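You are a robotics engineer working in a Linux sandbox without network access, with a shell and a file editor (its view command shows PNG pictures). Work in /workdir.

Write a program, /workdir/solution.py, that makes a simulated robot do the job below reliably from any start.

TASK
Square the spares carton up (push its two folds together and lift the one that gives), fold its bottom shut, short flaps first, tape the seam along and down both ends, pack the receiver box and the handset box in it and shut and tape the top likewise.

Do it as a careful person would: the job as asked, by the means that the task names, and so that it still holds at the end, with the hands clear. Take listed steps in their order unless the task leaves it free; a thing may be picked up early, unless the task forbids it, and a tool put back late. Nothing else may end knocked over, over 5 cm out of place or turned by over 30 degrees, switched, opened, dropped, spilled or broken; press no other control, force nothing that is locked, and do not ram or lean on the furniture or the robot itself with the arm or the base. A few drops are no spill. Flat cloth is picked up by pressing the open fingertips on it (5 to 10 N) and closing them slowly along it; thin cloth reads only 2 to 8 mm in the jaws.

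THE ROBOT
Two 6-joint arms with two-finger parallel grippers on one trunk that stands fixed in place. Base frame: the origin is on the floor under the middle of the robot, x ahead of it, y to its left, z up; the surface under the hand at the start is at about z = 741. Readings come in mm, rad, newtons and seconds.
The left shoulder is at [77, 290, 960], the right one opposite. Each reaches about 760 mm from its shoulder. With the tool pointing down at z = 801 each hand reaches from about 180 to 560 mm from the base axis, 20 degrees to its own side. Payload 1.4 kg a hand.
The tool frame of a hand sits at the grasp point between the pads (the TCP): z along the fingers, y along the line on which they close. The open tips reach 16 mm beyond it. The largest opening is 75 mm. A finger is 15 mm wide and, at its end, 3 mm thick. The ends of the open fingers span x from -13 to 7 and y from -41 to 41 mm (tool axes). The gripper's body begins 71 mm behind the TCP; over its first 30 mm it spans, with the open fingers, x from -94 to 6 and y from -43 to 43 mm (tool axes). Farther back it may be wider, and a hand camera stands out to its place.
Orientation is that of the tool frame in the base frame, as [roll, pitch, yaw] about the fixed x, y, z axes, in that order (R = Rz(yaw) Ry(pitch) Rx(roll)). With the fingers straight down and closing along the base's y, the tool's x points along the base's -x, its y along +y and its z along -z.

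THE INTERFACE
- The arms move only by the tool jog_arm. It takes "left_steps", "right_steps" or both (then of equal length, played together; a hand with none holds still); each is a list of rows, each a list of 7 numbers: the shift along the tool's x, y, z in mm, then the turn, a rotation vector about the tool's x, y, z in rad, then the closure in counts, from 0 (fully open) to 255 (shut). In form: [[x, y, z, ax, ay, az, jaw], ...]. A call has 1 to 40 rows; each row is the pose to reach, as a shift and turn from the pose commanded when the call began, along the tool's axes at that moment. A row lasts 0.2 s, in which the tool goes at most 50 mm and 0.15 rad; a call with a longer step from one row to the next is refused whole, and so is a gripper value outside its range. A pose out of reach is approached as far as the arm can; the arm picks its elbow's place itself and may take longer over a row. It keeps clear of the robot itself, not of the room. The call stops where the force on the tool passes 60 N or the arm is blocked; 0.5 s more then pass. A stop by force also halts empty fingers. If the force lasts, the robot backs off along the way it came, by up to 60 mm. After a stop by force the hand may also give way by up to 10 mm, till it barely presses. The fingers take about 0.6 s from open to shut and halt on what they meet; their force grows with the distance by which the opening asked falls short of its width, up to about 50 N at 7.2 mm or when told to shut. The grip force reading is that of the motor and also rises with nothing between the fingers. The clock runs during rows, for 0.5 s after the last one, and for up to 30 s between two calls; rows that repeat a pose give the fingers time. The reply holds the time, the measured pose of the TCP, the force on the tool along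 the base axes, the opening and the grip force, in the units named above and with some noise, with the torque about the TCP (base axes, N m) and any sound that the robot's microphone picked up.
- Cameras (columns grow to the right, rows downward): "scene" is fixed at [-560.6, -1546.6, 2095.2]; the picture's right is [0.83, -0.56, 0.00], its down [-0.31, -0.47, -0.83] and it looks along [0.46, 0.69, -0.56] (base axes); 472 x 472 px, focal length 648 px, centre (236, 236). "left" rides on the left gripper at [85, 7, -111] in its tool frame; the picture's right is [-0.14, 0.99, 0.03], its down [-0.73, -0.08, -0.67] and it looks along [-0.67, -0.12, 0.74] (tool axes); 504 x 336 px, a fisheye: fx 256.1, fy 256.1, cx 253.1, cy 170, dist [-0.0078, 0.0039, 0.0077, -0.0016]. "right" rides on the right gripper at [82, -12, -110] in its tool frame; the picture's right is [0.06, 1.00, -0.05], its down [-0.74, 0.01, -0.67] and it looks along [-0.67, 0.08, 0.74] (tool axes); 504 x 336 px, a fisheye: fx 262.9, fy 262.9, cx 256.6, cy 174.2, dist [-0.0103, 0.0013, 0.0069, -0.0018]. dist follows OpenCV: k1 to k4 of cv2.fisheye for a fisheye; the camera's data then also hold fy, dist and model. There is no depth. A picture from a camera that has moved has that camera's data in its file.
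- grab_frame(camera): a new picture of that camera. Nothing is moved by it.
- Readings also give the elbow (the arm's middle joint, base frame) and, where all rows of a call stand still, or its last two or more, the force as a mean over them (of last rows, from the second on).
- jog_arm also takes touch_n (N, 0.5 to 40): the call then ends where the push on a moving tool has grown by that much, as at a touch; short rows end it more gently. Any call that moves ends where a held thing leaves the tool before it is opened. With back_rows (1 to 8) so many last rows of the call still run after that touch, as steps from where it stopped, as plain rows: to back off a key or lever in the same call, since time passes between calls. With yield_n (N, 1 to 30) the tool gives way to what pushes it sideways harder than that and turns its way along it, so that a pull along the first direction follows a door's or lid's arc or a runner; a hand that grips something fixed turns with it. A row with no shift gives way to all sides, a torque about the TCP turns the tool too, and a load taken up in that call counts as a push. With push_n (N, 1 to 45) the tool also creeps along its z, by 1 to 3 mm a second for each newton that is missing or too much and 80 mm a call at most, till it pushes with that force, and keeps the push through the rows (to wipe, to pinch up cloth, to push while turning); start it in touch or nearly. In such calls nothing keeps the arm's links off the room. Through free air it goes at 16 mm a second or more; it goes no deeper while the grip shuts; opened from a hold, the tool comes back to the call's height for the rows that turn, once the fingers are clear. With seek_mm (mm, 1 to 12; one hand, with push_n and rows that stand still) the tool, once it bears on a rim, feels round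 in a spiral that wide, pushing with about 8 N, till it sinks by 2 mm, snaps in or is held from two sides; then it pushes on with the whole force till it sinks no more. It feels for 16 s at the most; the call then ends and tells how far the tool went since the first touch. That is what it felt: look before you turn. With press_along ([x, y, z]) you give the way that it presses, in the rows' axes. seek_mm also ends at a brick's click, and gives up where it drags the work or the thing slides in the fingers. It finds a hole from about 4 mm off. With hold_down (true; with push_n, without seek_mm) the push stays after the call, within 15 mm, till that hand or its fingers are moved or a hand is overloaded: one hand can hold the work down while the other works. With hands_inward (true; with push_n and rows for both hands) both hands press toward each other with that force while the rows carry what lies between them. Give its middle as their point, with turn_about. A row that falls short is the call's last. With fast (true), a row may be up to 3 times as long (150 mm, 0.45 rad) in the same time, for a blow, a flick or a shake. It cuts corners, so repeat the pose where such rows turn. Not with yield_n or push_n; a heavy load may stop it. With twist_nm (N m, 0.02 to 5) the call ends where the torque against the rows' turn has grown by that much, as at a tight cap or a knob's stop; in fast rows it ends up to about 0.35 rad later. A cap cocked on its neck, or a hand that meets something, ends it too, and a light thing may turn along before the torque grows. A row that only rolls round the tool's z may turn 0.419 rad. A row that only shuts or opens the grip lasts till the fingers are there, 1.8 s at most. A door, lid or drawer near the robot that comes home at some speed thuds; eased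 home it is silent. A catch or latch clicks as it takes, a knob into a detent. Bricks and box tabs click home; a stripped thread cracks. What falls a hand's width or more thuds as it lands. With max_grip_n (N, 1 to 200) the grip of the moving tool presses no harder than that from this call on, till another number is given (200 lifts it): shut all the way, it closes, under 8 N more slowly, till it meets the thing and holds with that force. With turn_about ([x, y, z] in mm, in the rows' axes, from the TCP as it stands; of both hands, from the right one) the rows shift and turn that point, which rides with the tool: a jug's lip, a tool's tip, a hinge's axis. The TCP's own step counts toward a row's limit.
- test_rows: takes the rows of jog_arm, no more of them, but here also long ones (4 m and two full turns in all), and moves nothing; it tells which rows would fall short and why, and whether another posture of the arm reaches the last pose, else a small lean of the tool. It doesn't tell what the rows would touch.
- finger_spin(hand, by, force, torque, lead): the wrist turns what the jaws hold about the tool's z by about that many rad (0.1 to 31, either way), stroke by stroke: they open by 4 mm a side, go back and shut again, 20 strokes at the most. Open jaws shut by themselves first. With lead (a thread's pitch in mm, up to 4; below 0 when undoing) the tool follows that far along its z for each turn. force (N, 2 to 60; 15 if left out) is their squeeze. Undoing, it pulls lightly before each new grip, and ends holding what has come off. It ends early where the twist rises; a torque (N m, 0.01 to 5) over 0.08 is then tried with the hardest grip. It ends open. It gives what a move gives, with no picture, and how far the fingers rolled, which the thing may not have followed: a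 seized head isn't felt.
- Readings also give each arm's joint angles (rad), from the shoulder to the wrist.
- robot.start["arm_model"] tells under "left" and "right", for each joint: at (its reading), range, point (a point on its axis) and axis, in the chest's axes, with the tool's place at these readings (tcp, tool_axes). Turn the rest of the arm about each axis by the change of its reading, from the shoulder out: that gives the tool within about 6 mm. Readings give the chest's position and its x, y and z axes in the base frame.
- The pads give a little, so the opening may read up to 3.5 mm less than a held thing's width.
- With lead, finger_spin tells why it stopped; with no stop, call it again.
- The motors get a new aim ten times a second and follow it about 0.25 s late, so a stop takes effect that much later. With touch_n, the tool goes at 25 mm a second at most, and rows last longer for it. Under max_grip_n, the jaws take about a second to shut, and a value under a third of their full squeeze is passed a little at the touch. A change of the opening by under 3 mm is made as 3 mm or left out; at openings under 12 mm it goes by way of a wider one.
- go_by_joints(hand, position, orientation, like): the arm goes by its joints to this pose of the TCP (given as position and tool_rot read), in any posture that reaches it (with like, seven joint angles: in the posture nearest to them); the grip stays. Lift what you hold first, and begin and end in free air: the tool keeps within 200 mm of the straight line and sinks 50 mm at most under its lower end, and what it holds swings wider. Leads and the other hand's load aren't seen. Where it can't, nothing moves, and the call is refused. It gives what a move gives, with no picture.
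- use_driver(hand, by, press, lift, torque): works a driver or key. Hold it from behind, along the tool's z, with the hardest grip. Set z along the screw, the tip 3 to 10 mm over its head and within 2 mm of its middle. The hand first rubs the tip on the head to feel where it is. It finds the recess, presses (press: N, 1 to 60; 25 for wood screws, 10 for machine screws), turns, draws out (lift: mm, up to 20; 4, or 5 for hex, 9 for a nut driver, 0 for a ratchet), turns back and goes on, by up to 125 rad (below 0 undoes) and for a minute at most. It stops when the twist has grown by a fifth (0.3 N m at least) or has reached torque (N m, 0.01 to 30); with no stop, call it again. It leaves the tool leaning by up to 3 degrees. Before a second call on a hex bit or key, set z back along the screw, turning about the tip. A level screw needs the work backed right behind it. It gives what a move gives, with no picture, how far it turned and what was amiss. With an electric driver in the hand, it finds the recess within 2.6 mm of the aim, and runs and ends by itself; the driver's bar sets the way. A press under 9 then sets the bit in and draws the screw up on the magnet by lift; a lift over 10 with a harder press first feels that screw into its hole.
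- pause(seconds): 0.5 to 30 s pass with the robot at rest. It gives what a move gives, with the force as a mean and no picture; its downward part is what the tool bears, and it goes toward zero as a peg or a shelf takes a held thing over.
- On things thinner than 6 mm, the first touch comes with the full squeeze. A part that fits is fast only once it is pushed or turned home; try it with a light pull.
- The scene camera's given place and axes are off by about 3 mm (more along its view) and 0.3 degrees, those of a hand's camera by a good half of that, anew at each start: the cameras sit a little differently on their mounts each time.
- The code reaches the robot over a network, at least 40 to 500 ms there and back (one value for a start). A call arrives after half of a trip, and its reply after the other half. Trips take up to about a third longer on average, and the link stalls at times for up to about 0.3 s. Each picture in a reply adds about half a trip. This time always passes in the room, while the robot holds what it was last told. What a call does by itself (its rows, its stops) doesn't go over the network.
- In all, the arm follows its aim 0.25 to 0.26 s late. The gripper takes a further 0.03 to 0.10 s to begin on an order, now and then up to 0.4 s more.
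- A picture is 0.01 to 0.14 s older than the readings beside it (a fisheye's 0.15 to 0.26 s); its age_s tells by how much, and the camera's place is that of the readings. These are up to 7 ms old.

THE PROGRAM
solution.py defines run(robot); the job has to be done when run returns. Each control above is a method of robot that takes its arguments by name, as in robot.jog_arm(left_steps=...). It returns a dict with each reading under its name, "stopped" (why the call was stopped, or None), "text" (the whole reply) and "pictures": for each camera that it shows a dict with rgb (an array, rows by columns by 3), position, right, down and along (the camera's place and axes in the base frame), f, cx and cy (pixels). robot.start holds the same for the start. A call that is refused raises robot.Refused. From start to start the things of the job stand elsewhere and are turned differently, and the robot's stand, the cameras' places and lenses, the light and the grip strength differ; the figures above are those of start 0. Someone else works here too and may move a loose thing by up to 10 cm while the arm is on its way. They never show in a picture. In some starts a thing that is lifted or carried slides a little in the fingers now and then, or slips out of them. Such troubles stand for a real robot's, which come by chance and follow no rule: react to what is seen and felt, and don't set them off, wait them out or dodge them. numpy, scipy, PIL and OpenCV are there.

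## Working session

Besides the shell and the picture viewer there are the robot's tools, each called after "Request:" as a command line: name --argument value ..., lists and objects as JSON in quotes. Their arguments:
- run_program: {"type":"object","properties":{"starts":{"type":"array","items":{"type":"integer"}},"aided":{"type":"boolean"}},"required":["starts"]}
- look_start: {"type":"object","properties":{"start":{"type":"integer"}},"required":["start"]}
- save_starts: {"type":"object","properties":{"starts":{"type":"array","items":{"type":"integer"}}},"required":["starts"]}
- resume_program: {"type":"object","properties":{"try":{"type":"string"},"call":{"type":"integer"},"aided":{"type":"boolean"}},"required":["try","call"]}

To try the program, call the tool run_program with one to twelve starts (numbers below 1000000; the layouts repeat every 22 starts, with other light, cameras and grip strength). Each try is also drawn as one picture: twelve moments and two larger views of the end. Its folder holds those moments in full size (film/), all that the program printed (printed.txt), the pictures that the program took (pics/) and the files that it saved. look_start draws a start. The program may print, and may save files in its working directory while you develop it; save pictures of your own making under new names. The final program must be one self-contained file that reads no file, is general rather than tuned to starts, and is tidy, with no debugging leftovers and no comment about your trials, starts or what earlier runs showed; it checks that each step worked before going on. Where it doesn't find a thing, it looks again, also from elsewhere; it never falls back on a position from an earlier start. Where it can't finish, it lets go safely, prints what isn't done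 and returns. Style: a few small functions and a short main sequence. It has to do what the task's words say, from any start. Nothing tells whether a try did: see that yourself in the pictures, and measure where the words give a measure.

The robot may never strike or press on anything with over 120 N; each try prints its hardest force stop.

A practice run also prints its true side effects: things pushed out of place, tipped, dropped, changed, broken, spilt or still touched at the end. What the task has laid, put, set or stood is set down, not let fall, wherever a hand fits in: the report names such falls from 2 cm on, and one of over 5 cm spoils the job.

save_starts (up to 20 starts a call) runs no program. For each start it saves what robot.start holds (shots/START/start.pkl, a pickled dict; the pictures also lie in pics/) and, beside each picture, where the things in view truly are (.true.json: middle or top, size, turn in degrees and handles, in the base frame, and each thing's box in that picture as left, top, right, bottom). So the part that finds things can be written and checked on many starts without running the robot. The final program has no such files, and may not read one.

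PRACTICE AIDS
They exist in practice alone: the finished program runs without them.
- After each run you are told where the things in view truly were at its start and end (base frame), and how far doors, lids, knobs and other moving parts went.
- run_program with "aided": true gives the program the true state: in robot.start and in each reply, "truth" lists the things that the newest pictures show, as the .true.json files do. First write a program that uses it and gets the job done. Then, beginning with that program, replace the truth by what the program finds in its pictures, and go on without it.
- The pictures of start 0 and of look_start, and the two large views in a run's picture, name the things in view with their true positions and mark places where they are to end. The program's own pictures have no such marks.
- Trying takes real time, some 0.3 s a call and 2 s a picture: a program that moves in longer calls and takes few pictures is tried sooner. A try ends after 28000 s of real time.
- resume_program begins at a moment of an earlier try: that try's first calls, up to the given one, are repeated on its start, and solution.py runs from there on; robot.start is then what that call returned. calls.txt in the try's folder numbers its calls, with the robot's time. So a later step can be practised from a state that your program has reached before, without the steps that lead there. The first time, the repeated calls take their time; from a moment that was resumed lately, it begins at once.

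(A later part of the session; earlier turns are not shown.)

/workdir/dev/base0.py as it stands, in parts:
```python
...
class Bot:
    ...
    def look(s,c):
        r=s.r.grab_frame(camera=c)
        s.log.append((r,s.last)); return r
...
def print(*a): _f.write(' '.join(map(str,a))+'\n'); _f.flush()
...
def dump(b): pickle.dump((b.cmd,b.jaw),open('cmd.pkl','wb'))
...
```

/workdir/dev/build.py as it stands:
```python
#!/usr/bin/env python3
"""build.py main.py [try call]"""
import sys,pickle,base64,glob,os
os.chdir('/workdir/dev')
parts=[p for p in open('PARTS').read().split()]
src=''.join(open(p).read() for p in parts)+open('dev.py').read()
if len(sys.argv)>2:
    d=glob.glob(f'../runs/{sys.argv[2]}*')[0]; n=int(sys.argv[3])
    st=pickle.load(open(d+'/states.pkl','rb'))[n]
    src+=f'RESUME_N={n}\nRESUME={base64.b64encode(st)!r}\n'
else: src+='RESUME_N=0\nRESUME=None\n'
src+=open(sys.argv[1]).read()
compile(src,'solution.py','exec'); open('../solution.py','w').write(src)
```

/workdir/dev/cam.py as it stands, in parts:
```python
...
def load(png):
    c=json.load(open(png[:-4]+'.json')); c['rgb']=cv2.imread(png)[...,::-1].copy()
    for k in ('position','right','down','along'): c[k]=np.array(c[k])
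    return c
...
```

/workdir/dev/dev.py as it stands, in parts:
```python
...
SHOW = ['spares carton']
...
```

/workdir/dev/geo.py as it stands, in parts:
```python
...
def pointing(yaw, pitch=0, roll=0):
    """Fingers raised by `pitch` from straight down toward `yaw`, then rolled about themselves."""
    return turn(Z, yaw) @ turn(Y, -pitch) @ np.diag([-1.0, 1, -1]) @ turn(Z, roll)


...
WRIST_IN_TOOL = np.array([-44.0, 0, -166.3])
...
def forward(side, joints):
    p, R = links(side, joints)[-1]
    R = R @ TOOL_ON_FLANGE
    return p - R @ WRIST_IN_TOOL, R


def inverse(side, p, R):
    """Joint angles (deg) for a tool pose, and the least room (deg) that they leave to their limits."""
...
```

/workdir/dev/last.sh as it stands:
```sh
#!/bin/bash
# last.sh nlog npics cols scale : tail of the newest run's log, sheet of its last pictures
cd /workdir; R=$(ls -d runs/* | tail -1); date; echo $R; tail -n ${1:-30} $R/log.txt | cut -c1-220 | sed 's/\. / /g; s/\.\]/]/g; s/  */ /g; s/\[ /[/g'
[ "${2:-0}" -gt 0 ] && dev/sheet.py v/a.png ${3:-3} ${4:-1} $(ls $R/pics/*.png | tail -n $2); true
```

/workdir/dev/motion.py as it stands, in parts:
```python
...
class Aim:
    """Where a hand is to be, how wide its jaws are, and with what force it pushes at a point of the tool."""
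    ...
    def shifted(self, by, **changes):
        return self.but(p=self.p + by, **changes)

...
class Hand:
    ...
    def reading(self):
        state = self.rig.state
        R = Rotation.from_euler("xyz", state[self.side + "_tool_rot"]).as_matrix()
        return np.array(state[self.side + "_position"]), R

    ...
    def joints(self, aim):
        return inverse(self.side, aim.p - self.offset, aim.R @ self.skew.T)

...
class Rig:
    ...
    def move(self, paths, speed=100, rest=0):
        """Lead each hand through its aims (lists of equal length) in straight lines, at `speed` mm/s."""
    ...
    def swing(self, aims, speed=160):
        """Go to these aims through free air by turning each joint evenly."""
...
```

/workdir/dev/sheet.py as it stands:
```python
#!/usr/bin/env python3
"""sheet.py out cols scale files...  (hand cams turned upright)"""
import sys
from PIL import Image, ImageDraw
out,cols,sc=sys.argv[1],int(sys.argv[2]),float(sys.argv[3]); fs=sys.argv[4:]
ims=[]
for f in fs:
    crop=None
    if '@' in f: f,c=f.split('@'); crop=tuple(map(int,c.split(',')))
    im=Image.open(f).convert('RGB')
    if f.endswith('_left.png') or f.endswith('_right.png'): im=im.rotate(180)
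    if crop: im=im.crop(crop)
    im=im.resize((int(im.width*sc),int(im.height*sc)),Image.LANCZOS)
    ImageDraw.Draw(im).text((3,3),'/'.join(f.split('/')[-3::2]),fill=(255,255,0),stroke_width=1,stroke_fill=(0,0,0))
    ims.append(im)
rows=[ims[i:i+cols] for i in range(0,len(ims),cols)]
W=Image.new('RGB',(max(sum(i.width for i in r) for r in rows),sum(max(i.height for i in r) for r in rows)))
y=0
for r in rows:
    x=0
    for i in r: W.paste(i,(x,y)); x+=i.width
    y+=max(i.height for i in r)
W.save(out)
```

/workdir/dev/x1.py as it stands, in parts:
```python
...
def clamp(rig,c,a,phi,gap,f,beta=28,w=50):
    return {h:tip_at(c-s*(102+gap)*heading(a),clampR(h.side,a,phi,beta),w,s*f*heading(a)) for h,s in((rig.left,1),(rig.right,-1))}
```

Request:
resume_program --try "017_start18" --call 49 --aided true

```text
start 18: the program ran to its end; ended at 98 s after 10 calls; force stops 0; side effects: sp handset on the floor; sp carton right is still touched; sp carton left is still touched; sp handset was dropped, not set down; handset box was let fall 73 cm into its place; picture: runs/018_start18/film.png
truly, at the start (base frame, mm): spares carton middle [400.0, -87.0, 737.0], turned -86.0 degrees; receiver box middle [541.0, 118.0, 754.0], turned 78.0 degrees; spares carton inside top [355.0, -90.0, 808.0], turned -86.0 degrees; handset box middle [370.0, 162.0, 751.0], turned 178.0 degrees; spares carton back wall middle [408.0, -227.0, 745.0], turned to 178.0 degrees (shut 90.0, open 0.0); spares carton back bottom flap middle [322.0, -232.0, 745.0], turned to 0.0 degrees (shut 90.0, open 0.0); spares carton front bottom flap middle [314.0, -93.0, 737.0], turned to 0.0 degrees (shut 90.0, open 0.0); spares carton left wall middle [398.0, -57.0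, 743.0], turned to 2.0 degrees (shut 90.0, open 0.0); spares carton left bottom flap middle [316.0, -62.0, 743.0], turned to 0.0 degrees (shut 90.0, open 0.0); spares carton back top flap middle [494.0, -222.0, 745.0], turned to 0.0 degrees (shut 90.0, open 0.0); spares carton front top flap middle [486.0, -82.0, 737.0], turned to 0.0 degrees (shut 90.0, open 0.0); spares carton left top flap middle [480.0, -52.0, 743.0], turned to 0.0 degrees (shut 90.0, open 0.0); carton leaflet middle [798.0, -151.0, 868.0], turned -107.0 degrees
truly, at the end (base frame, mm): spares carton middle [426.0, -47.0, 774.0], turned -83.0 degrees; receiver box middle [420.0, 471.0, 754.0], turned 1.0 degrees; spares carton inside top [378.0, -26.0, 841.0], turned -83.0 degrees; spares carton right wall middle [439.0, -153.0, 882.0], turned to 57.3 degrees (shut 90.0, open 0.0); spares carton right top flap middle [521.0, -143.0, 882.0], turned to -0.0 degrees (shut 90.0, open 0.0); spares carton left wall middle [416.0, 35.0, 807.0], turned to 57.3 degrees (shut 90.0, open 0.0); spares carton right bottom flap middle [357.0, -163.0, 882.0], turned to 0.0 degrees (shut 90.0, open 0.0); spares carton left top flap middle [498.0, 44.0, 807.0], turned to 1.4 degrees (shut 90.0, open 0.0); spares carton back wall middle [429.0, -71.0, 915.0], turned to 122.7 degrees (shut 90.0, open 0.0); spares carton back top flap middle [515.0, -60.0, 916.0], turned to -1.0 degrees (shut 90.0, open 0.0); spares carton left bottom flap middle [334.0, 24.0, 807.0], turned to 0.0 degrees (shut 90.0, open 0.0); spares carton back bottom flap middle [343.0, -82.0, 915.0], turned to 0.0 degrees (shut 90.0, open 0.0); spares carton front bottom flap middle [340.0, -58.0, 775.0], turned to 0.5 degrees (shut 90.0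, open 0.0); carton leaflet middle [798.0, -151.0, 868.0], turned -107.0 degrees; blue tape gun middle [558.0, -539.0, 764.0], turned 61.0 degrees
truly, parts that move: spares carton back wall turns from 90 (shut) to 0 (open) degrees: 178 at the start, 45 to 178 on the way, 122.7 at the end; spares carton back bottom flap turns from 90 (shut) to 0 (open) degrees: 0 at the start, 0 to 0 on the way, 0 at the end; spares carton front bottom flap turns from 90 (shut) to 0 (open) degrees: 0 at the start, 0 to 0.5 on the way, 0.5 at the end; spares carton left wall turns from 90 (shut) to 0 (open) degrees: 2 at the start, 2 to 135 on the way, 57.3 at the end; spares carton left bottom flap turns from 90 (shut) to 0 (open) degrees: 0 at the start, 0 to 0 on the way, 0 at the end; spares carton back top flap turns from 90 (shut) to 0 (open) degrees: 0 at the start, -1.2 to 0 on the way, -1 at the end; spares carton front top flap turns from 90 (shut) to 0 (open) degrees: 0 at the start, 0 to 1.8 on the way, 1.2 at the end; spares carton left top flap turns from 90 (shut) to 0 (open) degrees: 0 at the start, 0 to 3.1 on the way, 1.4 at the end
```

```bash
cd /workdir && dev/last.sh 60 4 4 .8
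```

```text
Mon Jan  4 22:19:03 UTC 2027
runs/018_start18
#50 grab scene
 lW=88 rW=88 spa[444, -67, 806]y-91t11
#51 jog_ 91.9 L [460 38 890] e [-4 0.1 -10.8] [1 1 0] w50 F [0 6 -3] R [456 -166 890] e [-1.5 -3 -4.5] [0 1 -0] w50 F [-1 -7 -2]
 lW=88 rW=88 spa[436, -66, 811]y-91t15
#52 jog_ 93.0 L [460 38 890] e [-5.9 -1.5 -11.2] [1 1 -1] w50 F [-2 4 -3] R [456 -166 890] e [-3.1 0.2 -5.1] [0 1 0] w50 F [1 -6 -2]
 lW=76 rW=76 spa[425, -65, 794]y-88t22
#53 jog_ 94.0 L [460 38 890] e [-12.4 -10.6 -5.2] [-0 0 -2] w50 F [0 1 -2] R [456 -166 890] e [-8.9 10.9 -4.1] [1 1 2] w50 F [2 -0 -4]
 lW=59 rW=59 spa[426, -55, 777]y-83t24
#54 jog_ 95.2 L [460 38 890] e [-12.5 -11.7 -0.4] [-1 -0 -3] w50 F [-2 2 -1] R [456 -166 890] e [-10.4 10.9 -3.3] [1 1 2] w50 F [-0 -2 -1]
 lW=58 rW=58 spa[428, -51, 776]y-82t23
#55 jog_ 96.2 L [460 38 890] e [-12.8 -12.2 -2.2] [-1 0 -3] w50 F [-1 1 -4] R [456 -166 890] e [-9.1 10.8 -0.9] [2 1 2] w50 F [-1 -1 -0]
 lW=58 rW=58 spa[427, -49, 775]y-82t23
#56 jog_ 97.3 L [460 38 890] e [-12.8 -12.2 -1.8] [-1 -0 -3] w50 F [-0 -0 -1] R [456 -166 890] e [-9.2 10.7 0.1] [2 1 2] w50 F [-2 -1 -0]
 lW=57 rW=57 spa[426, -47, 774]y-83t22
#57 grab scene
#58 grab left
#59 grab right
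```

View /workdir/v/a.png

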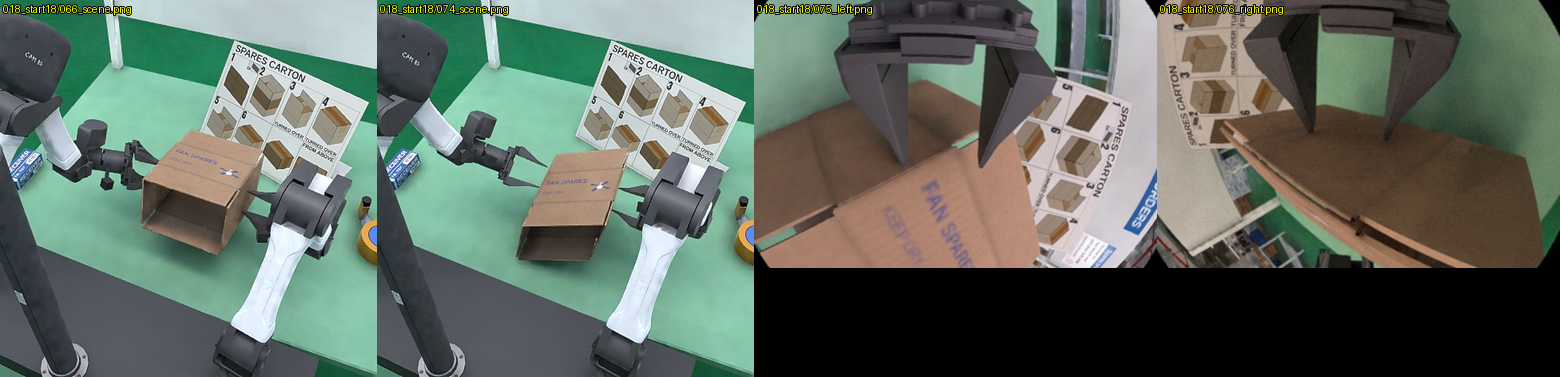

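```bash
cd /workdir && cat > dev/m.py <<'E'
def main(rig):
    L,Rh=rig.left,rig.right; look=lambda c='scene':rig.robot.grab_frame(camera=c); a=-91; o=np.array([458,-64,735.])
    look(); SHOW.extend(['spares carton left wall','spares carton right wall'])
    for i in range(3): rig.robot.pause(seconds=2)
    for p in (118,122,126,134,142,160,180,198): rig.move(clamp(rig,o+165*Z,a,p,0,14),80)
    look();look('left');look('right')
E
dev/build.py m.py 017 49
```

```text
(no output)
```

Request:
resume_program --try "017_start18" --call 49 --aided true

```text
start 18: the program ran to its end; ended at 94 s after 2 calls; force stops 0; side effects: sp handset on the floor; sp carton right is still touched; sp carton left is still touched; sp handset was dropped, not set down; handset box was let fall 73 cm into its place; picture: runs/019_start18/film.png
truly, at the start (base frame, mm): spares carton middle [400.0, -87.0, 737.0], turned -86.0 degrees; receiver box middle [541.0, 118.0, 754.0], turned 78.0 degrees; spares carton inside top [355.0, -90.0, 808.0], turned -86.0 degrees; handset box middle [370.0, 162.0, 751.0], turned 178.0 degrees; spares carton back wall middle [408.0, -227.0, 745.0], turned to 178.0 degrees (shut 90.0, open 0.0); spares carton back bottom flap middle [322.0, -232.0, 745.0], turned to 0.0 degrees (shut 90.0, open 0.0); spares carton front bottom flap middle [314.0, -93.0, 737.0], turned to 0.0 degrees (shut 90.0, open 0.0); spares carton left wall middle [398.0, -57.0, 743.0], turned to 2.0 degrees (shut 90.0, open 0.0); spares carton left bottom flap middle [316.0, -62.0, 743.0], turned to 0.0 degrees (shut 90.0, open 0.0); spares carton back top flap middle [494.0, -222.0, 745.0], turned to 0.0 degrees (shut 90.0, open 0.0);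 spares carton front top flap middle [486.0, -82.0, 737.0], turned to 0.0 degrees (shut 90.0, open 0.0); spares carton left top flap middle [480.0, -52.0, 743.0], turned to 0.0 degrees (shut 90.0, open 0.0); carton leaflet middle [798.0, -151.0, 868.0], turned -107.0 degrees
truly, at the end (base frame, mm): spares carton middle [444.0, -67.0, 806.0], turned -91.0 degrees; receiver box middle [420.0, 471.0, 754.0], turned 1.0 degrees; spares carton inside top [413.0, -64.0, 885.0], turned -91.0 degrees; spares carton right wall middle [455.0, -169.0, 880.0], turned to 88.1 degrees (shut 90.0, open 0.0); spares carton left wall middle [460.0, 35.0, 874.0], turned to 88.1 degrees (shut 90.0, open 0.0); spares carton left bottom flap middle [379.0, 37.0, 889.0], turned to 0.0 degrees (shut 90.0, open 0.0); spares carton right top flap middle [536.0, -171.0, 865.0], turned to -0.0 degrees (shut 90.0, open 0.0); spares carton right bottom flap middle [374.0, -167.0, 895.0], turned to -0.0 degrees (shut 90.0, open 0.0); spares carton left top flap middle [541.0, 31.0, 859.0], turned to 1.4 degrees (shut 90.0, open 0.0); spares carton back wall middle [470.0, -68.0, 948.0], turned to 92.0 degrees (shut 90.0, open 0.0); spares carton back bottom flap middle [386.0, -65.0, 964.0], turned to 0.0 degrees (shut 90.0, open 0.0); spares carton front bottom flap middle [359.0, -64.0, 823.0], turned to 0.4 degrees (shut 90.0, open 0.0); spares carton back top flap middle [555.0, -70.0, 933.0], turned to -1.2 degrees (shut 90.0, open 0.0); spares carton front top flap middle [529.0, -70.0, 791.0], turned to 0.8 degrees (shut 90.0, open 0.0); carton leaflet middle [798.0, -151.0, 868.0], turned -107.0 degrees; blue tape gun middle [558.0, -539.0, 764.0], turned 61.0 degrees
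truly, parts that move: spares carton back wall turns from 90 (shut) to 0 (open) degrees: 178 at the start, 92 to 178 on the way, 92 at the end; spares carton back bottom flap turns from 90 (shut) to 0 (open) degrees: 0 at the start, 0 to 0 on the way, 0 at the end; spares carton front bottom flap turns from 90 (shut) to 0 (open) degrees: 0 at the start, 0 to 0.4 on the way, 0.4 at the end; spares carton left wall turns from 90 (shut) to 0 (open) degrees: 2 at the start, 2 to 88.1 on the way, 88.1 at the end; spares carton left bottom flap turns from 90 (shut) to 0 (open) degrees: 0 at the start, 0 to 0 on the way, 0 at the end; spares carton back top flap turns from 90 (shut) to 0 (open) degrees: 0 at the start, -1.2 to 0 on the way, -1.2 at the end; spares carton front top flap turns from 90 (shut) to 0 (open) degrees: 0 at the start, 0 to 0.8 on the way, 0.8 at the end; spares carton left top flap turns from 90 (shut) to 0 (open) degrees: 0 at the start, 0 to 1.4 on the way, 1.4 at the end
Traceback (most recent call last):
  File "solution.py", line 311, in run
    main(rig)
    ~~~~^^^^^
  File "solution.py", line 321, in main
    for i in range(3): rig.robot.pause(seconds=2)
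                       ~~~~~~~~~~~~~~~^^^^^^^^^^^
  File "solution.py", line 286, in call
    t += [f"{t['name'][:3]}{[int(x) for x in t['centre']]}y{t['yaw']:.0f}t{t['tilt']}" for t in r.get('truth', []) if t['name'] in SHOW]
                                                            ~^^^^^^^
KeyError: 'yaw'
```

```bash
cd /workdir && dev/last.sh 60 3 3 .8
```

```text
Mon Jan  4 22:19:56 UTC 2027
runs/019_start18
#50 grab scene
 lW=88 rW=88 spa[444, -67, 806]y-91t11
#51 paus 93.5
Traceback (most recent call last):
 File "solution.py", line 311, in run
 main(rig)
 ~~~~^^^^^
 File "solution.py", line 321, in main
 for i in range(3): rig.robot.pause(seconds=2)
 ~~~~~~~~~~~~~~~^^^^^^^^^^^
 File "solution.py", line 286, in call
 t += [f"{t['name'][:3]}{[int(x) for x in t['centre']]}y{t['yaw']:.0f}t{t['tilt']}" for t in r.get('truth', []) if t['name'] in SHOW]
 ~^^^^^^^
KeyError: 'yaw'
```

View /workdir/v/a.png

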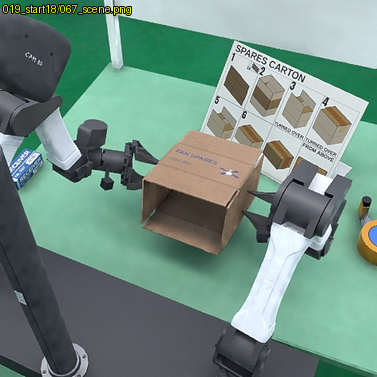

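```bash
cd /workdir && sed -i "s/y{t\['yaw'\]:.0f}t{t\['tilt'\]}/y{t.get('yaw',0):.0f}t{t.get('tilt','')}/" dev/dev.py && sed -i '/pause/d' dev/m.py && dev/build.py m.py 017 49
```

```text
(no output)
```

Request:
resume_program --try "017_start18" --call 49 --aided true

```text
start 18: the program ran to its end; ended at 103 s after 12 calls; force stops 0; side effects: sp handset on the floor; sp handset was dropped, not set down; picture: runs/020_start18/film.png
truly, at the start (base frame, mm): spares carton middle [400.0, -87.0, 737.0], turned -86.0 degrees; receiver box middle [541.0, 118.0, 754.0], turned 78.0 degrees; spares carton inside top [355.0, -90.0, 808.0], turned -86.0 degrees; handset box middle [370.0, 162.0, 751.0], turned 178.0 degrees; spares carton back wall middle [408.0, -227.0, 745.0], turned to 178.0 degrees (shut 90.0, open 0.0); spares carton back bottom flap middle [322.0, -232.0, 745.0], turned to 0.0 degrees (shut 90.0, open 0.0); spares carton front bottom flap middle [314.0, -93.0, 737.0], turned to 0.0 degrees (shut 90.0, open 0.0); spares carton left wall middle [398.0, -57.0, 743.0], turned to 2.0 degrees (shut 90.0, open 0.0); spares carton left bottom flap middle [316.0, -62.0, 743.0], turned to 0.0 degrees (shut 90.0, open 0.0); spares carton back top flap middle [494.0, -222.0, 745.0], turned to 0.0 degrees (shut 90.0, open 0.0); spares carton front top flap middle [486.0, -82.0, 737.0], turned to 0.0 degrees (shut 90.0, open 0.0); spares carton left top flap middle [480.0, -52.0, 743.0], turned to 0.0 degrees (shut 90.0, open 0.0); carton leaflet middle [798.0, -151.0, 868.0], turned -107.0 degrees
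truly, at the end (base frame, mm): spares carton middle [399.0, 11.0, 737.0], turned -90.0 degrees; receiver box middle [420.0, 471.0, 754.0], turned 1.0 degrees; spares carton back top flap middle [485.0, -44.0, 870.0], turned to -0.8 degrees (shut 90.0, open 0.0); spares carton back wall middle [399.0, -43.0, 870.0], turned to 112.6 degrees (shut 90.0, open 0.0); spares carton right top flap middle [481.0, -118.0, 802.0], turned to -0.0 degrees (shut 90.0, open 0.0); spares carton left top flap middle [482.0, 84.0, 804.0], turned to 1.4 degrees (shut 90.0, open 0.0); spares carton right wall middle [398.0, -118.0, 803.0], turned to 67.4 degrees (shut 90.0, open 0.0); spares carton left wall middle [400.0, 86.0, 804.0], turned to 67.4 degrees (shut 90.0, open 0.0); spares carton back bottom flap middle [313.0, -42.0, 870.0], turned to 0.1 degrees (shut 90.0, open 0.0); spares carton left bottom flap middle [317.0, 86.0, 804.0], turned to -0.0 degrees (shut 90.0, open 0.0); spares carton front top flap middle [486.0, 10.0, 737.0], turned to 0.9 degrees (shut 90.0, open 0.0); spares carton right bottom flap middle [316.0, -117.0, 802.0], turned to 0.0 degrees (shut 90.0, open 0.0); spares carton front bottom flap middle [313.0, 11.0, 737.0], turned to 0.6 degrees (shut 90.0, open 0.0); carton leaflet middle [798.0, -151.0, 868.0], turned -107.0 degrees; blue tape gun middle [558.0, -539.0, 764.0], turned 61.0 degrees
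truly, parts that move: spares carton back wall turns from 90 (shut) to 0 (open) degrees: 178 at the start, 92 to 178 on the way, 112.6 at the end; spares carton back bottom flap turns from 90 (shut) to 0 (open) degrees: 0 at the start, 0 to 0.1 on the way, 0.1 at the end; spares carton front bottom flap turns from 90 (shut) to 0 (open) degrees: 0 at the start, 0 to 0.6 on the way, 0.6 at the end; spares carton left wall turns from 90 (shut) to 0 (open) degrees: 2 at the start, 2 to 88.1 on the way, 67.4 at the end; spares carton left bottom flap turns from 90 (shut) to 0 (open) degrees: 0 at the start, 0 to 0 on the way, -0 at the end; spares carton back top flap turns from 90 (shut) to 0 (open) degrees: 0 at the start, -1.2 to 0 on the way, -0.8 at the end; spares carton front top flap turns from 90 (shut) to 0 (open) degrees: 0 at the start, 0 to 1 on the way, 0.9 at the end; spares carton left top flap turns from 90 (shut) to 0 (open) degrees: 0 at the start, 0 to 1.4 on the way, 1.4 at the end
```

```bash
cd /workdir && dev/last.sh 60 3 3 .8
```

```text
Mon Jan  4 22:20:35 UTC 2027
runs/020_start18
#50 grab scene
 lW=88 rW=88 spa[444, -67, 806]y-91t11
#51 jog_ 91.9 L [460 38 900] e [-3.4 -1.6 -7.7] [0 0 -0] w50 F [0 12 -3] R [456 -166 900] e [0.3 -1.5 -1.3] [0 -0 -0] w50 F [1 -14 -2]
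 lW=88 rW=88 spa[444, -67, 823]y-91t11 spa[455, -169, 897]y0t spa[459, 35, 889]y0t
#52 jog_ 93.0 L [460 38 900] e [-8.4 -1.2 -13.4] [1 2 -1] w50 F [-3 14 -2] R [456 -166 900] e [-2.1 -1.2 -4.1] [0 1 0] w50 F [1 -15 -2]
 lW=86 rW=86 spa[434, -65, 820]y-90t16 spa[453, -168, 895]y0t spa[454, 35, 884]y0t
#53 jog_ 94.0 L [460 38 900] e [-24.4 -18.6 -10.4] [0 2 -5] w50 F [-1 3 -3] R [456 -166 900] e [-9.3 14.3 0.1] [1 1 3] w50 F [0 -3 -0]
 lW=50 rW=50 spa[431, -41, 784]y-80t26 spa[449, -148, 896]y0t spa[416, 33, 811]y0t
#54 jog_ 95.3 L [460 38 900] e [-25.7 -26.1 6.6] [-2 -1 -7] w50 F [-0 2 -0] R [456 -166 900] e [-18.6 24.4 0.7] [3 2 5] w50 F [-1 -1 -1]
 lW=48 rW=48 spa[422, -35, 784]y-76t28 spa[448, -138, 901]y0t spa[405, 37, 806]y0t
#55 jog_ 96.6 L [460 38 900] e [-24.9 -27.5 7.7] [-2 -1 -7] w50 F [-1 0 -2] R [456 -166 900] e [-18 26 5.5] [3 1 5] w50 F [-2 -0 1]
 lW=49 rW=49 spa[417, -31, 782]y-79t27 spa[437, -136, 897]y0t spa[403, 42, 807]y0t
#56 jog_ 98.3 L [460 38 900] e [-22.4 -29 12.3] [-3 -2 -6] w50 F [-1 0 -0] R [456 -166 900] e [-15.3 27 13.3] [4 1 4] w50 F [-3 1 1]
 lW=67 rW=67 spa[399, 11, 737]y-90t0 spa[398, -118, 803]y0t spa[400, 86, 804]y0t
#57 jog_ 100.2 L [460 38 900] e [-18.5 -31.1 15.9] [-3 -2 -5] w50 F [-1 -0 2] R [456 -166 900] e [-10.8 29 14.4] [4 0 3] w50 F [-2 0 1]
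#58 jog_ 101.8 L [460 38 900] e [-16.4 -31.2 15.1] [-3 -2 -4] w50 F [-4 0 1] R [456 -166 900] e [-7.3 29 13.4] [4 0 2] w50 F [-4 1 0]
#59 grab scene
#60 grab left
#61 grab right
```

View /workdir/v/a.png

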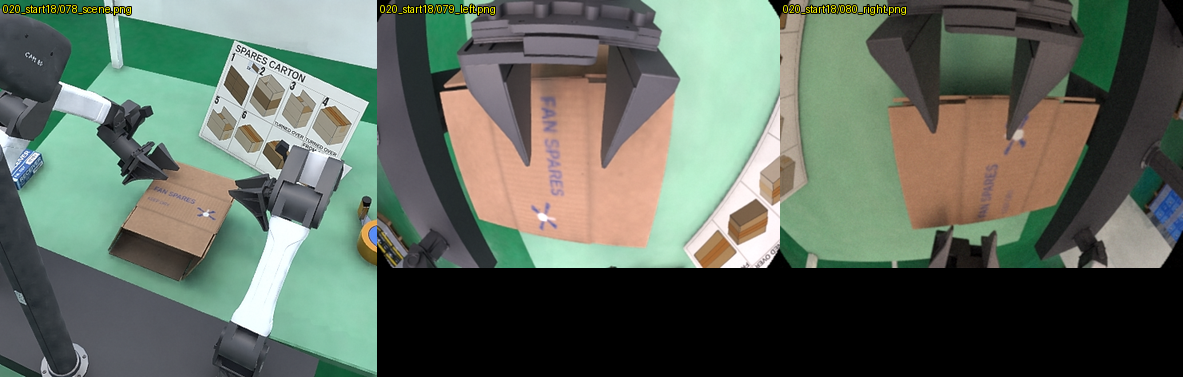

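```bash
cd /workdir && cat > dev/m.py <<'E'
def main(rig):
    L,Rh=rig.left,rig.right; look=lambda c='scene':rig.robot.grab_frame(camera=c); a=-91; o=np.array([458,-64,735.])
    look(); SHOW.extend(['spares carton left wall','spares carton right wall'])
    for d in (190*Z,190*Z+50*Y,160*Z+60*Y+20*X): rig.move(clamp(rig,o+d,a,118,0,7),80)
    look('left');look('right')
    for p in (120,122,124,126,128,132): rig.move(clamp(rig,o+d,a,p,0,7),80)
    look('left');look('right')
E
dev/build.py m.py 017 49
```

```text
(no output)
```

Request:
resume_program --try "017_start18" --call 49 --aided true

```text
start 18: the program ran to its end; ended at 101 s after 14 calls; force stops 0; side effects: sp handset on the floor; sp carton right is still touched; sp carton left is still touched; sp handset was dropped, not set down; picture: runs/021_start18/film.png
truly, at the start (base frame, mm): spares carton middle [400.0, -87.0, 737.0], turned -86.0 degrees; receiver box middle [541.0, 118.0, 754.0], turned 78.0 degrees; spares carton inside top [355.0, -90.0, 808.0], turned -86.0 degrees; handset box middle [370.0, 162.0, 751.0], turned 178.0 degrees; spares carton back wall middle [408.0, -227.0, 745.0], turned to 178.0 degrees (shut 90.0, open 0.0); spares carton back bottom flap middle [322.0, -232.0, 745.0], turned to 0.0 degrees (shut 90.0, open 0.0); spares carton front bottom flap middle [314.0, -93.0, 737.0], turned to 0.0 degrees (shut 90.0, open 0.0); spares carton left wall middle [398.0, -57.0, 743.0], turned to 2.0 degrees (shut 90.0, open 0.0); spares carton left bottom flap middle [316.0, -62.0, 743.0], turned to 0.0 degrees (shut 90.0, open 0.0); spares carton back top flap middle [494.0, -222.0, 745.0], turned to 0.0 degrees (shut 90.0, open 0.0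); spares carton front top flap middle [486.0, -82.0, 737.0], turned to 0.0 degrees (shut 90.0, open 0.0); spares carton left top flap middle [480.0, -52.0, 743.0], turned to 0.0 degrees (shut 90.0, open 0.0); carton leaflet middle [798.0, -151.0, 868.0], turned -107.0 degrees
truly, at the end (base frame, mm): spares carton middle [460.0, -9.0, 779.0], turned -95.0 degrees; receiver box middle [420.0, 471.0, 754.0], turned 1.0 degrees; spares carton left wall middle [467.0, 85.0, 894.0], turned to 117.8 degrees (shut 90.0, open 0.0); spares carton left bottom flap middle [385.0, 92.0, 894.0], turned to 0.0 degrees (shut 90.0, open 0.0); spares carton right wall middle [452.0, -98.0, 808.0], turned to 117.8 degrees (shut 90.0, open 0.0); spares carton left top flap middle [549.0, 78.0, 894.0], turned to 1.4 degrees (shut 90.0, open 0.0); spares carton right top flap middle [534.0, -105.0, 808.0], turned to 0.0 degrees (shut 90.0, open 0.0); spares carton back wall middle [460.0, -4.0, 923.0], turned to 62.2 degrees (shut 90.0, open 0.0); spares carton right bottom flap middle [370.0, -92.0, 808.0], turned to 0.0 degrees (shut 90.0, open 0.0); spares carton back top flap middle [546.0, -12.0, 923.0], turned to -1.1 degrees (shut 90.0, open 0.0); spares carton back bottom flap middle [374.0, 3.0, 923.0], turned to 0.0 degrees (shut 90.0, open 0.0); spares carton front bottom flap middle [374.0, -2.0, 780.0], turned to 0.7 degrees (shut 90.0, open 0.0); carton leaflet middle [798.0, -151.0, 868.0], turned -107.0 degrees; blue tape gun middle [558.0, -539.0, 764.0], turned 61.0 degrees
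truly, parts that move: spares carton back wall turns from 90 (shut) to 0 (open) degrees: 178 at the start, 62.2 to 178 on the way, 62.2 at the end; spares carton back bottom flap turns from 90 (shut) to 0 (open) degrees: 0 at the start, 0 to 0 on the way, 0 at the end; spares carton front bottom flap turns from 90 (shut) to 0 (open) degrees: 0 at the start, 0 to 0.7 on the way, 0.7 at the end; spares carton left wall turns from 90 (shut) to 0 (open) degrees: 2 at the start, 2 to 117.8 on the way, 117.8 at the end; spares carton left bottom flap turns from 90 (shut) to 0 (open) degrees: 0 at the start, 0 to 0 on the way, 0 at the end; spares carton back top flap turns from 90 (shut) to 0 (open) degrees: 0 at the start, -1.2 to 0 on the way, -1.1 at the end; spares carton front top flap turns from 90 (shut) to 0 (open) degrees: 0 at the start, 0 to 1.3 on the way, 1.2 at the end; spares carton left top flap turns from 90 (shut) to 0 (open) degrees: 0 at the start, 0 to 1.4 on the way, 1.4 at the end
```

```bash
cd /workdir && dev/last.sh 60 4 4 .8
```

```text
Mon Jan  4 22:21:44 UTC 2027
runs/021_start18
#50 grab scene
 lW=88 rW=88 spa[444, -67, 806]y-91t11
#51 jog_ 92.1 L [460 38 925] e [-1 -0.2 -9.1] [1 1 0] w50 F [2 7 -2] R [456 -166 925] e [0.2 -3.3 -4.5] [-0 0 -1] w50 F [0 -8 -2]
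 lW=88 rW=88 spa[444, -67, 846]y-92t11 spa[454, -169, 919]y0t spa[460, 35, 914]y0t
#52 jog_ 93.6 L [460 88 925] e [0.5 -0.5 -7.7] [0 1 0] w50 F [2 5 -3] R [456 -116 925] e [2 -3.6 -0.9] [-0 0 -1] w50 F [3 -9 -1]
 lW=89 rW=88 spa[445, -18, 848]y-91t11 spa[457, -119, 921]y0t spa[462, 84, 915]y0t
#53 jog_ 94.8 L [480 98 895] e [-3.7 -1.2 -2 ] [0 1 0] w50 F [-2 6 2] R [476 -106 895] e [-1.3 -3.3 0.9] [-0 0 -1] w50 F [-2 -9 2]
 lW=90 rW=90 spa[462, -8, 821]y-91t11 spa[473, -110, 893]y0t spa[478, 94, 891]y0t
#54 grab left
#55 grab right
#56 jog_ 96.2 L [480 98 895] e [-2.6 -1 -2.5] [0 0 0] w50 F [-3 6 0] R [476 -106 895] e [1.1 -3.4 0.7] [-0 -0 -1] w50 F [-1 -8 1]
 lW=90 rW=90 spa[462, -8, 822]y-91t12 spa[476, -110, 893]y0t spa[479, 94, 891]y0t
#57 jog_ 97.0 L [480 98 895] e [-2 -0.8 -4.5] [0 1 0] w50 F [0 7 -1] R [476 -106 895] e [0.9 -3.3 -2.1] [-0 -0 -1] w50 F [-1 -8 1]
 lW=90 rW=90 spa[459, -8, 820]y-91t15 spa[475, -110, 890]y0t spa[479, 94, 889]y0t
#58 jog_ 97.9 L [480 98 895] e [-4 -0.7 -8.8] [0 1 -0] w50 F [0 4 -2] R [476 -106 895] e [-0.2 -3.3 -6.6] [-0 1 -1] w50 F [-1 -7 -2]
 lW=89 rW=89 spa[454, -8, 816]y-91t17 spa[474, -110, 886]y0t spa[477, 94, 884]y0t
#59 jog_ 98.8 L [480 98 895] e [-4.8 -0.7 -10.2] [0 1 0] w50 F [0 3 -2] R [476 -106 895] e [-1 -1.3 -6.4] [-0 1 -0] w50 F [-0 -5 -2]
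 lW=99 rW=99 spa[453, -3, 794]y-90t23 spa[476, 95, 882]y0t spa[478, -105, 842]y0t
#60 jog_ 99.6 L [480 98 895] e [-8.3 -8.6 -4.8] [-0 1 -2] w50 F [1 2 -2] R [476 -106 895] e [-9.1 7.9 -5.7] [0 1 2] w50 F [-1 -3 -4]
 lW=116 rW=116 spa[460, -7, 779]y-94t25 spa[467, 86, 893]y0t spa[455, -99, 809]y0t
#61 jog_ 100.7 L [480 98 895] e [-8.9 -8.9 -3.7] [-0 0 -2] w50 F [-1 2 -1] R [476 -106 895] e [-10.2 9.8 -3.6] [1 1 2] w50 F [-0 -2 -2]
 lW=118 rW=118 spa[460, -9, 779]y-95t25 spa[467, 85, 894]y0t spa[452, -98, 808]y0t
#62 grab left
#63 grab right
```

View /workdir/v/a.png

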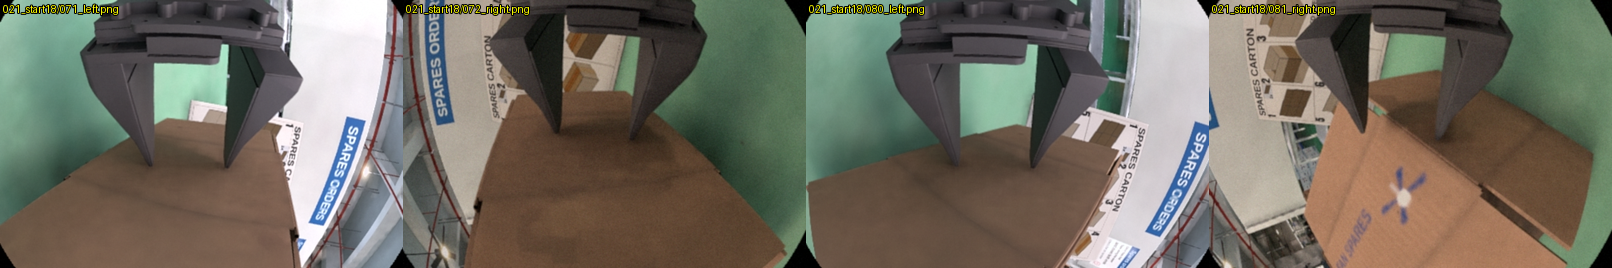

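```bash
cd /workdir && cat > dev/m.py <<'E'
def main(rig):
    L,Rh=rig.left,rig.right; look=lambda c='scene':rig.robot.grab_frame(camera=c); a=-91; o=np.array([458,-64,735.])
    look(); SHOW[:]=['spares carton left wall','spares carton right wall']
    d=160*Z+60*Y+20*X
    for k in (0,4,8,12,16,20,25):
        c=clamp(rig,o+d,a,118,0,7)
        rig.move({L:c[L].shifted(k*Z),Rh:c[Rh].shifted(-k*Z)},80)
E
dev/build.py m.py 021 53; python3 -c "
import pickle,numpy as np
for n,name,r,p in pickle.load(open('runs/021_start18/rec.pkl','rb')):
    if 'time' in r: print(n,np.degrees(r['left_joint angles']).round(1),np.degrees(r['right_joint angles']).round(1),r['left_grip_width'],r['left_moment'],r['right_moment'])
"
```

```text
51 [ 12.5  33.3   0.  127.8 -49.   38.7  98. ] [ -8.1  28.9   0.  129.6 -33.2  22.5  82.1] 50.0 [0.07, -0.07, 0.04] [0.0, -0.07, 0.01]
52 [  4.8  31.7   0.  128.8 -44.2  31.7  93.1] [  0.   29.    0.  131.5 -43.6  29.4  91.5] 50.0 [0.1, -0.03, 0.04] [0.01, 0.02, -0.02]
53 [  3.2  38.3   0.  124.6 -45.3  30.1  91.7] [  1.6  37.    0.  127.4 -48.4  30.9  92.7] 50.0 [0.02, 0.05, 0.05] [0.09, 0.03, -0.02]
56 [  3.1  38.3   0.  124.  -43.6  30.   92. ] [  1.6  37.    0.  126.4 -46.1  30.8  92.7] 50.0 [0.02, -0.03, 0.08] [0.02, -0.04, -0.06]
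57 [  3.1  38.3   0.  123.3 -41.1  30.   92.3] [  1.6  36.9   0.  126.  -43.6  30.8  92.9] 50.0 [0.07, -0.05, -0.04] [0.0, -0.06, -0.01]
58 [  3.1  38.2   0.  122.9 -37.5  29.9  91.9] [  1.6  36.9   0.  125.4 -40.1  30.9  92.8] 50.0 [0.05, -0.06, 0.12] [0.01, -0.06, -0.03]
59 [  3.1  38.    0.  122.6 -35.1  30.   92.3] [  1.9  36.6   0.  124.8 -37.6  30.8  93.1] 50.2 [0.03, -0.09, 0.05] [-0.03, -0.06, -0.04]
60 [  4.1  37.5   0.  121.4 -32.4  29.   92.3] [  3.   36.5   0.  124.5 -35.5  29.5  93.3] 50.2 [0.07, -0.03, 0.04] [-0.11, -0.1, 0.0]
61 [  4.1  37.    0.  120.  -26.8  28.6  92.5] [  3.3  35.7   0.  123.2 -29.8  29.2  93.9] 50.2 [0.09, -0.08, 0.0] [-0.08, -0.05, -0.02]
```

Request:
resume_program --try "021_start18" --call 53 --aided true

```text
start 18: the program ran to its end; ended at 101 s after 8 calls; force stops 0; side effects: sp handset on the floor; sp carton right is still touched; sp carton left is still touched; sp handset was dropped, not set down; picture: runs/022_start18/film.png
truly, at the start (base frame, mm): spares carton middle [400.0, -87.0, 737.0], turned -86.0 degrees; receiver box middle [541.0, 118.0, 754.0], turned 78.0 degrees; spares carton inside top [355.0, -90.0, 808.0], turned -86.0 degrees; handset box middle [370.0, 162.0, 751.0], turned 178.0 degrees; spares carton back wall middle [408.0, -227.0, 745.0], turned to 178.0 degrees (shut 90.0, open 0.0); spares carton back bottom flap middle [322.0, -232.0, 745.0], turned to 0.0 degrees (shut 90.0, open 0.0); spares carton front bottom flap middle [314.0, -93.0, 737.0], turned to 0.0 degrees (shut 90.0, open 0.0); spares carton left wall middle [398.0, -57.0, 743.0], turned to 2.0 degrees (shut 90.0, open 0.0); spares carton left bottom flap middle [316.0, -62.0, 743.0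], turned to 0.0 degrees (shut 90.0, open 0.0); spares carton back top flap middle [494.0, -222.0, 745.0], turned to 0.0 degrees (shut 90.0, open 0.0); spares carton front top flap middle [486.0, -82.0, 737.0], turned to 0.0 degrees (shut 90.0, open 0.0); spares carton left top flap middle [480.0, -52.0, 743.0], turned to 0.0 degrees (shut 90.0, open 0.0); carton leaflet middle [798.0, -151.0, 868.0], turned -107.0 degrees
truly, at the end (base frame, mm): spares carton middle [460.0, -5.0, 818.0], turned -91.0 degrees; receiver box middle [420.0, 471.0, 754.0], turned 1.0 degrees; spares carton right wall middle [472.0, -105.0, 864.0], turned to 102.9 degrees (shut 90.0, open 0.0); spares carton left wall middle [475.0, 92.0, 913.0], turned to 102.9 degrees (shut 90.0, open 0.0); spares carton left bottom flap middle [394.0, 89.0, 928.0], turned to 0.0 degrees (shut 90.0, open 0.0); spares carton right bottom flap middle [392.0, -108.0, 879.0], turned to -0.0 degrees (shut 90.0, open 0.0); spares carton right top flap middle [553.0, -103.0, 848.0], turned to -0.0 degrees (shut 90.0, open 0.0); spares carton left top flap middle [556.0, 94.0, 897.0], turned to 1.4 degrees (shut 90.0, open 0.0); spares carton back wall middle [487.0, -8.0, 959.0], turned to 77.1 degrees (shut 90.0, open 0.0); spares carton back bottom flap middle [403.0, -11.0, 975.0], turned to 0.0 degrees (shut 90.0, open 0.0); spares carton front top flap middle [545.0, -2.0, 802.0], turned to 0.8 degrees (shut 90.0, open 0.0); spares carton front bottom flap middle [375.0, -8.0, 834.0], turned to 0.4 degrees (shut 90.0, open 0.0); spares carton back top flap middle [572.0, -6.0, 943.0], turned to -1.2 degrees (shut 90.0, open 0.0); carton leaflet middle [798.0, -151.0, 868.0], turned -107.0 degrees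; blue tape gun middle [558.0, -539.0, 764.0], turned 61.0 degrees
truly, parts that move: spares carton back wall turns from 90 (shut) to 0 (open) degrees: 178 at the start, 77.1 to 178 on the way, 77.1 at the end; spares carton back bottom flap turns from 90 (shut) to 0 (open) degrees: 0 at the start, 0 to 0 on the way, 0 at the end; spares carton front bottom flap turns from 90 (shut) to 0 (open) degrees: 0 at the start, 0 to 0.4 on the way, 0.4 at the end; spares carton left wall turns from 90 (shut) to 0 (open) degrees: 2 at the start, 2 to 102.9 on the way, 102.9 at the end; spares carton left bottom flap turns from 90 (shut) to 0 (open) degrees: 0 at the start, 0 to 0 on the way, 0 at the end; spares carton back top flap turns from 90 (shut) to 0 (open) degrees: 0 at the start, -1.2 to 0 on the way, -1.2 at the end; spares carton front top flap turns from 90 (shut) to 0 (open) degrees: 0 at the start, 0 to 0.8 on the way, 0.8 at the end; spares carton left top flap turns from 90 (shut) to 0 (open) degrees: 0 at the start, 0 to 1.4 on the way, 1.4 at the end
```

```bash
cd /workdir && dev/last.sh 60 0
```

```text
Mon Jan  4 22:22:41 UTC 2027
runs/022_start18
#54 grab scene
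 lW=90 rW=90 spa[462, -8, 821]y-91t11
#55 jog_ 95.9 L [480 98 895] e [-3.6 -0.9 -2 ] [0 1 0] w50 F [-2 5 0] R [476 -106 895] e [-1.5 -3.5 0.9] [-0 0 -1] w50 F [-2 -9 2]
 lW=90 rW=90 spa[473, -110, 893]y0t spa[478, 94, 891]y0t
#56 jog_ 96.8 L [480 98 899] e [-3.5 -0.9 -5.7] [0 1 0] w50 F [-2 6 -0] R [476 -106 891] e [-0.2 -3.5 0.5] [-0 0 -1] w50 F [-3 -8 1]
 lW=91 rW=91 spa[475, -110, 888]y0t spa[478, 94, 891]y0t
#57 jog_ 97.7 L [480 98 903] e [-3.8 -0.9 -10.1] [0 1 0] w50 F [-2 6 -3] R [476 -106 887] e [-1 -3.2 -0.4] [-0 1 -1] w50 F [-3 -7 1]
 lW=92 rW=92 spa[474, -110, 883]y0t spa[477, 94, 891]y0t
#58 jog_ 98.5 L [480 98 907] e [-3.5 -1.3 -8.1] [0 1 -0] w50 F [-1 6 -2] R [476 -106 883] e [-0.7 -3.1 -0.4] [-0 1 -1] w50 F [-3 -6 2]
 lW=94 rW=94 spa[474, -109, 880]y0t spa[478, 94, 897]y0t
#59 jog_ 99.4 L [480 98 911] e [-3.6 -1.3 -8.1] [0 1 -0] w50 F [-0 5 -1] R [476 -106 879] e [-1 -2.3 -0.7] [-0 1 -1] w50 F [-3 -7 1]
 lW=97 rW=97 spa[474, -108, 875]y0t spa[477, 94, 901]y0t
#60 jog_ 100.3 L [480 98 915] e [-5.4 -2.7 -7.1] [-0 1 -1] w50 F [-1 6 -1] R [476 -106 875] e [-1 -1.9 -0.7] [-0 1 -1] w50 F [-2 -7 2]
 lW=99 rW=99 spa[474, -108, 871]y0t spa[476, 92, 906]y0t
#61 jog_ 101.1 L [480 98 920] e [-5.9 -2.9 -5.5] [-0 1 -1] w50 F [-1 4 -2] R [476 -106 870] e [-2.7 0.4 -2.4] [-0 1 -0] w50 F [-4 -5 2]
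 lW=103 rW=103 spa[472, -105, 864]y0t spa[475, 92, 913]y0t
```

```bash
cd /workdir
cat > dev/m.py <<'E'
def main(rig):
    L,Rh=rig.left,rig.right; rng=np.random.default_rng(1); D=[]
    def pick(h):
        s=1 if h is L else -1
        while True:
            q0=h.joints(h.aim)[0]; q=q0+rng.choice([-1,1],6)*rng.uniform(4,[10,14,14,20,20,30])
            p,R=forward(h.side,q)
            if inverse(h.side,p,R)[1]>12 and 330<p[0]<560 and 170<s*p[1]<450 and 900<p[2]<1100 and (p+R@WRIST_IN_TOOL)[2]>1000 and s*(p+R@WRIST_IN_TOOL)[1]>150: return Aim(p,R,75)
    rig.swing({L:Aim([420,280,980],pointing(0,25),75),Rh:Aim([420,-280,980],pointing(0,25),75)})
    for i in range(45):
        rig.swing({L:pick(L),Rh:pick(Rh)})
        D.append([(inverse(h.side,*h.commanded)[0],inverse(h.side,*h.reading())[0],rig.state[h.side+'_contact_force'],rig.state[h.side+'_moment']) for h in (L,Rh)])
    pickle.dump(D,open('D.pkl','wb'))
E
dev/build.py m.py
```

```text
(no output)
```

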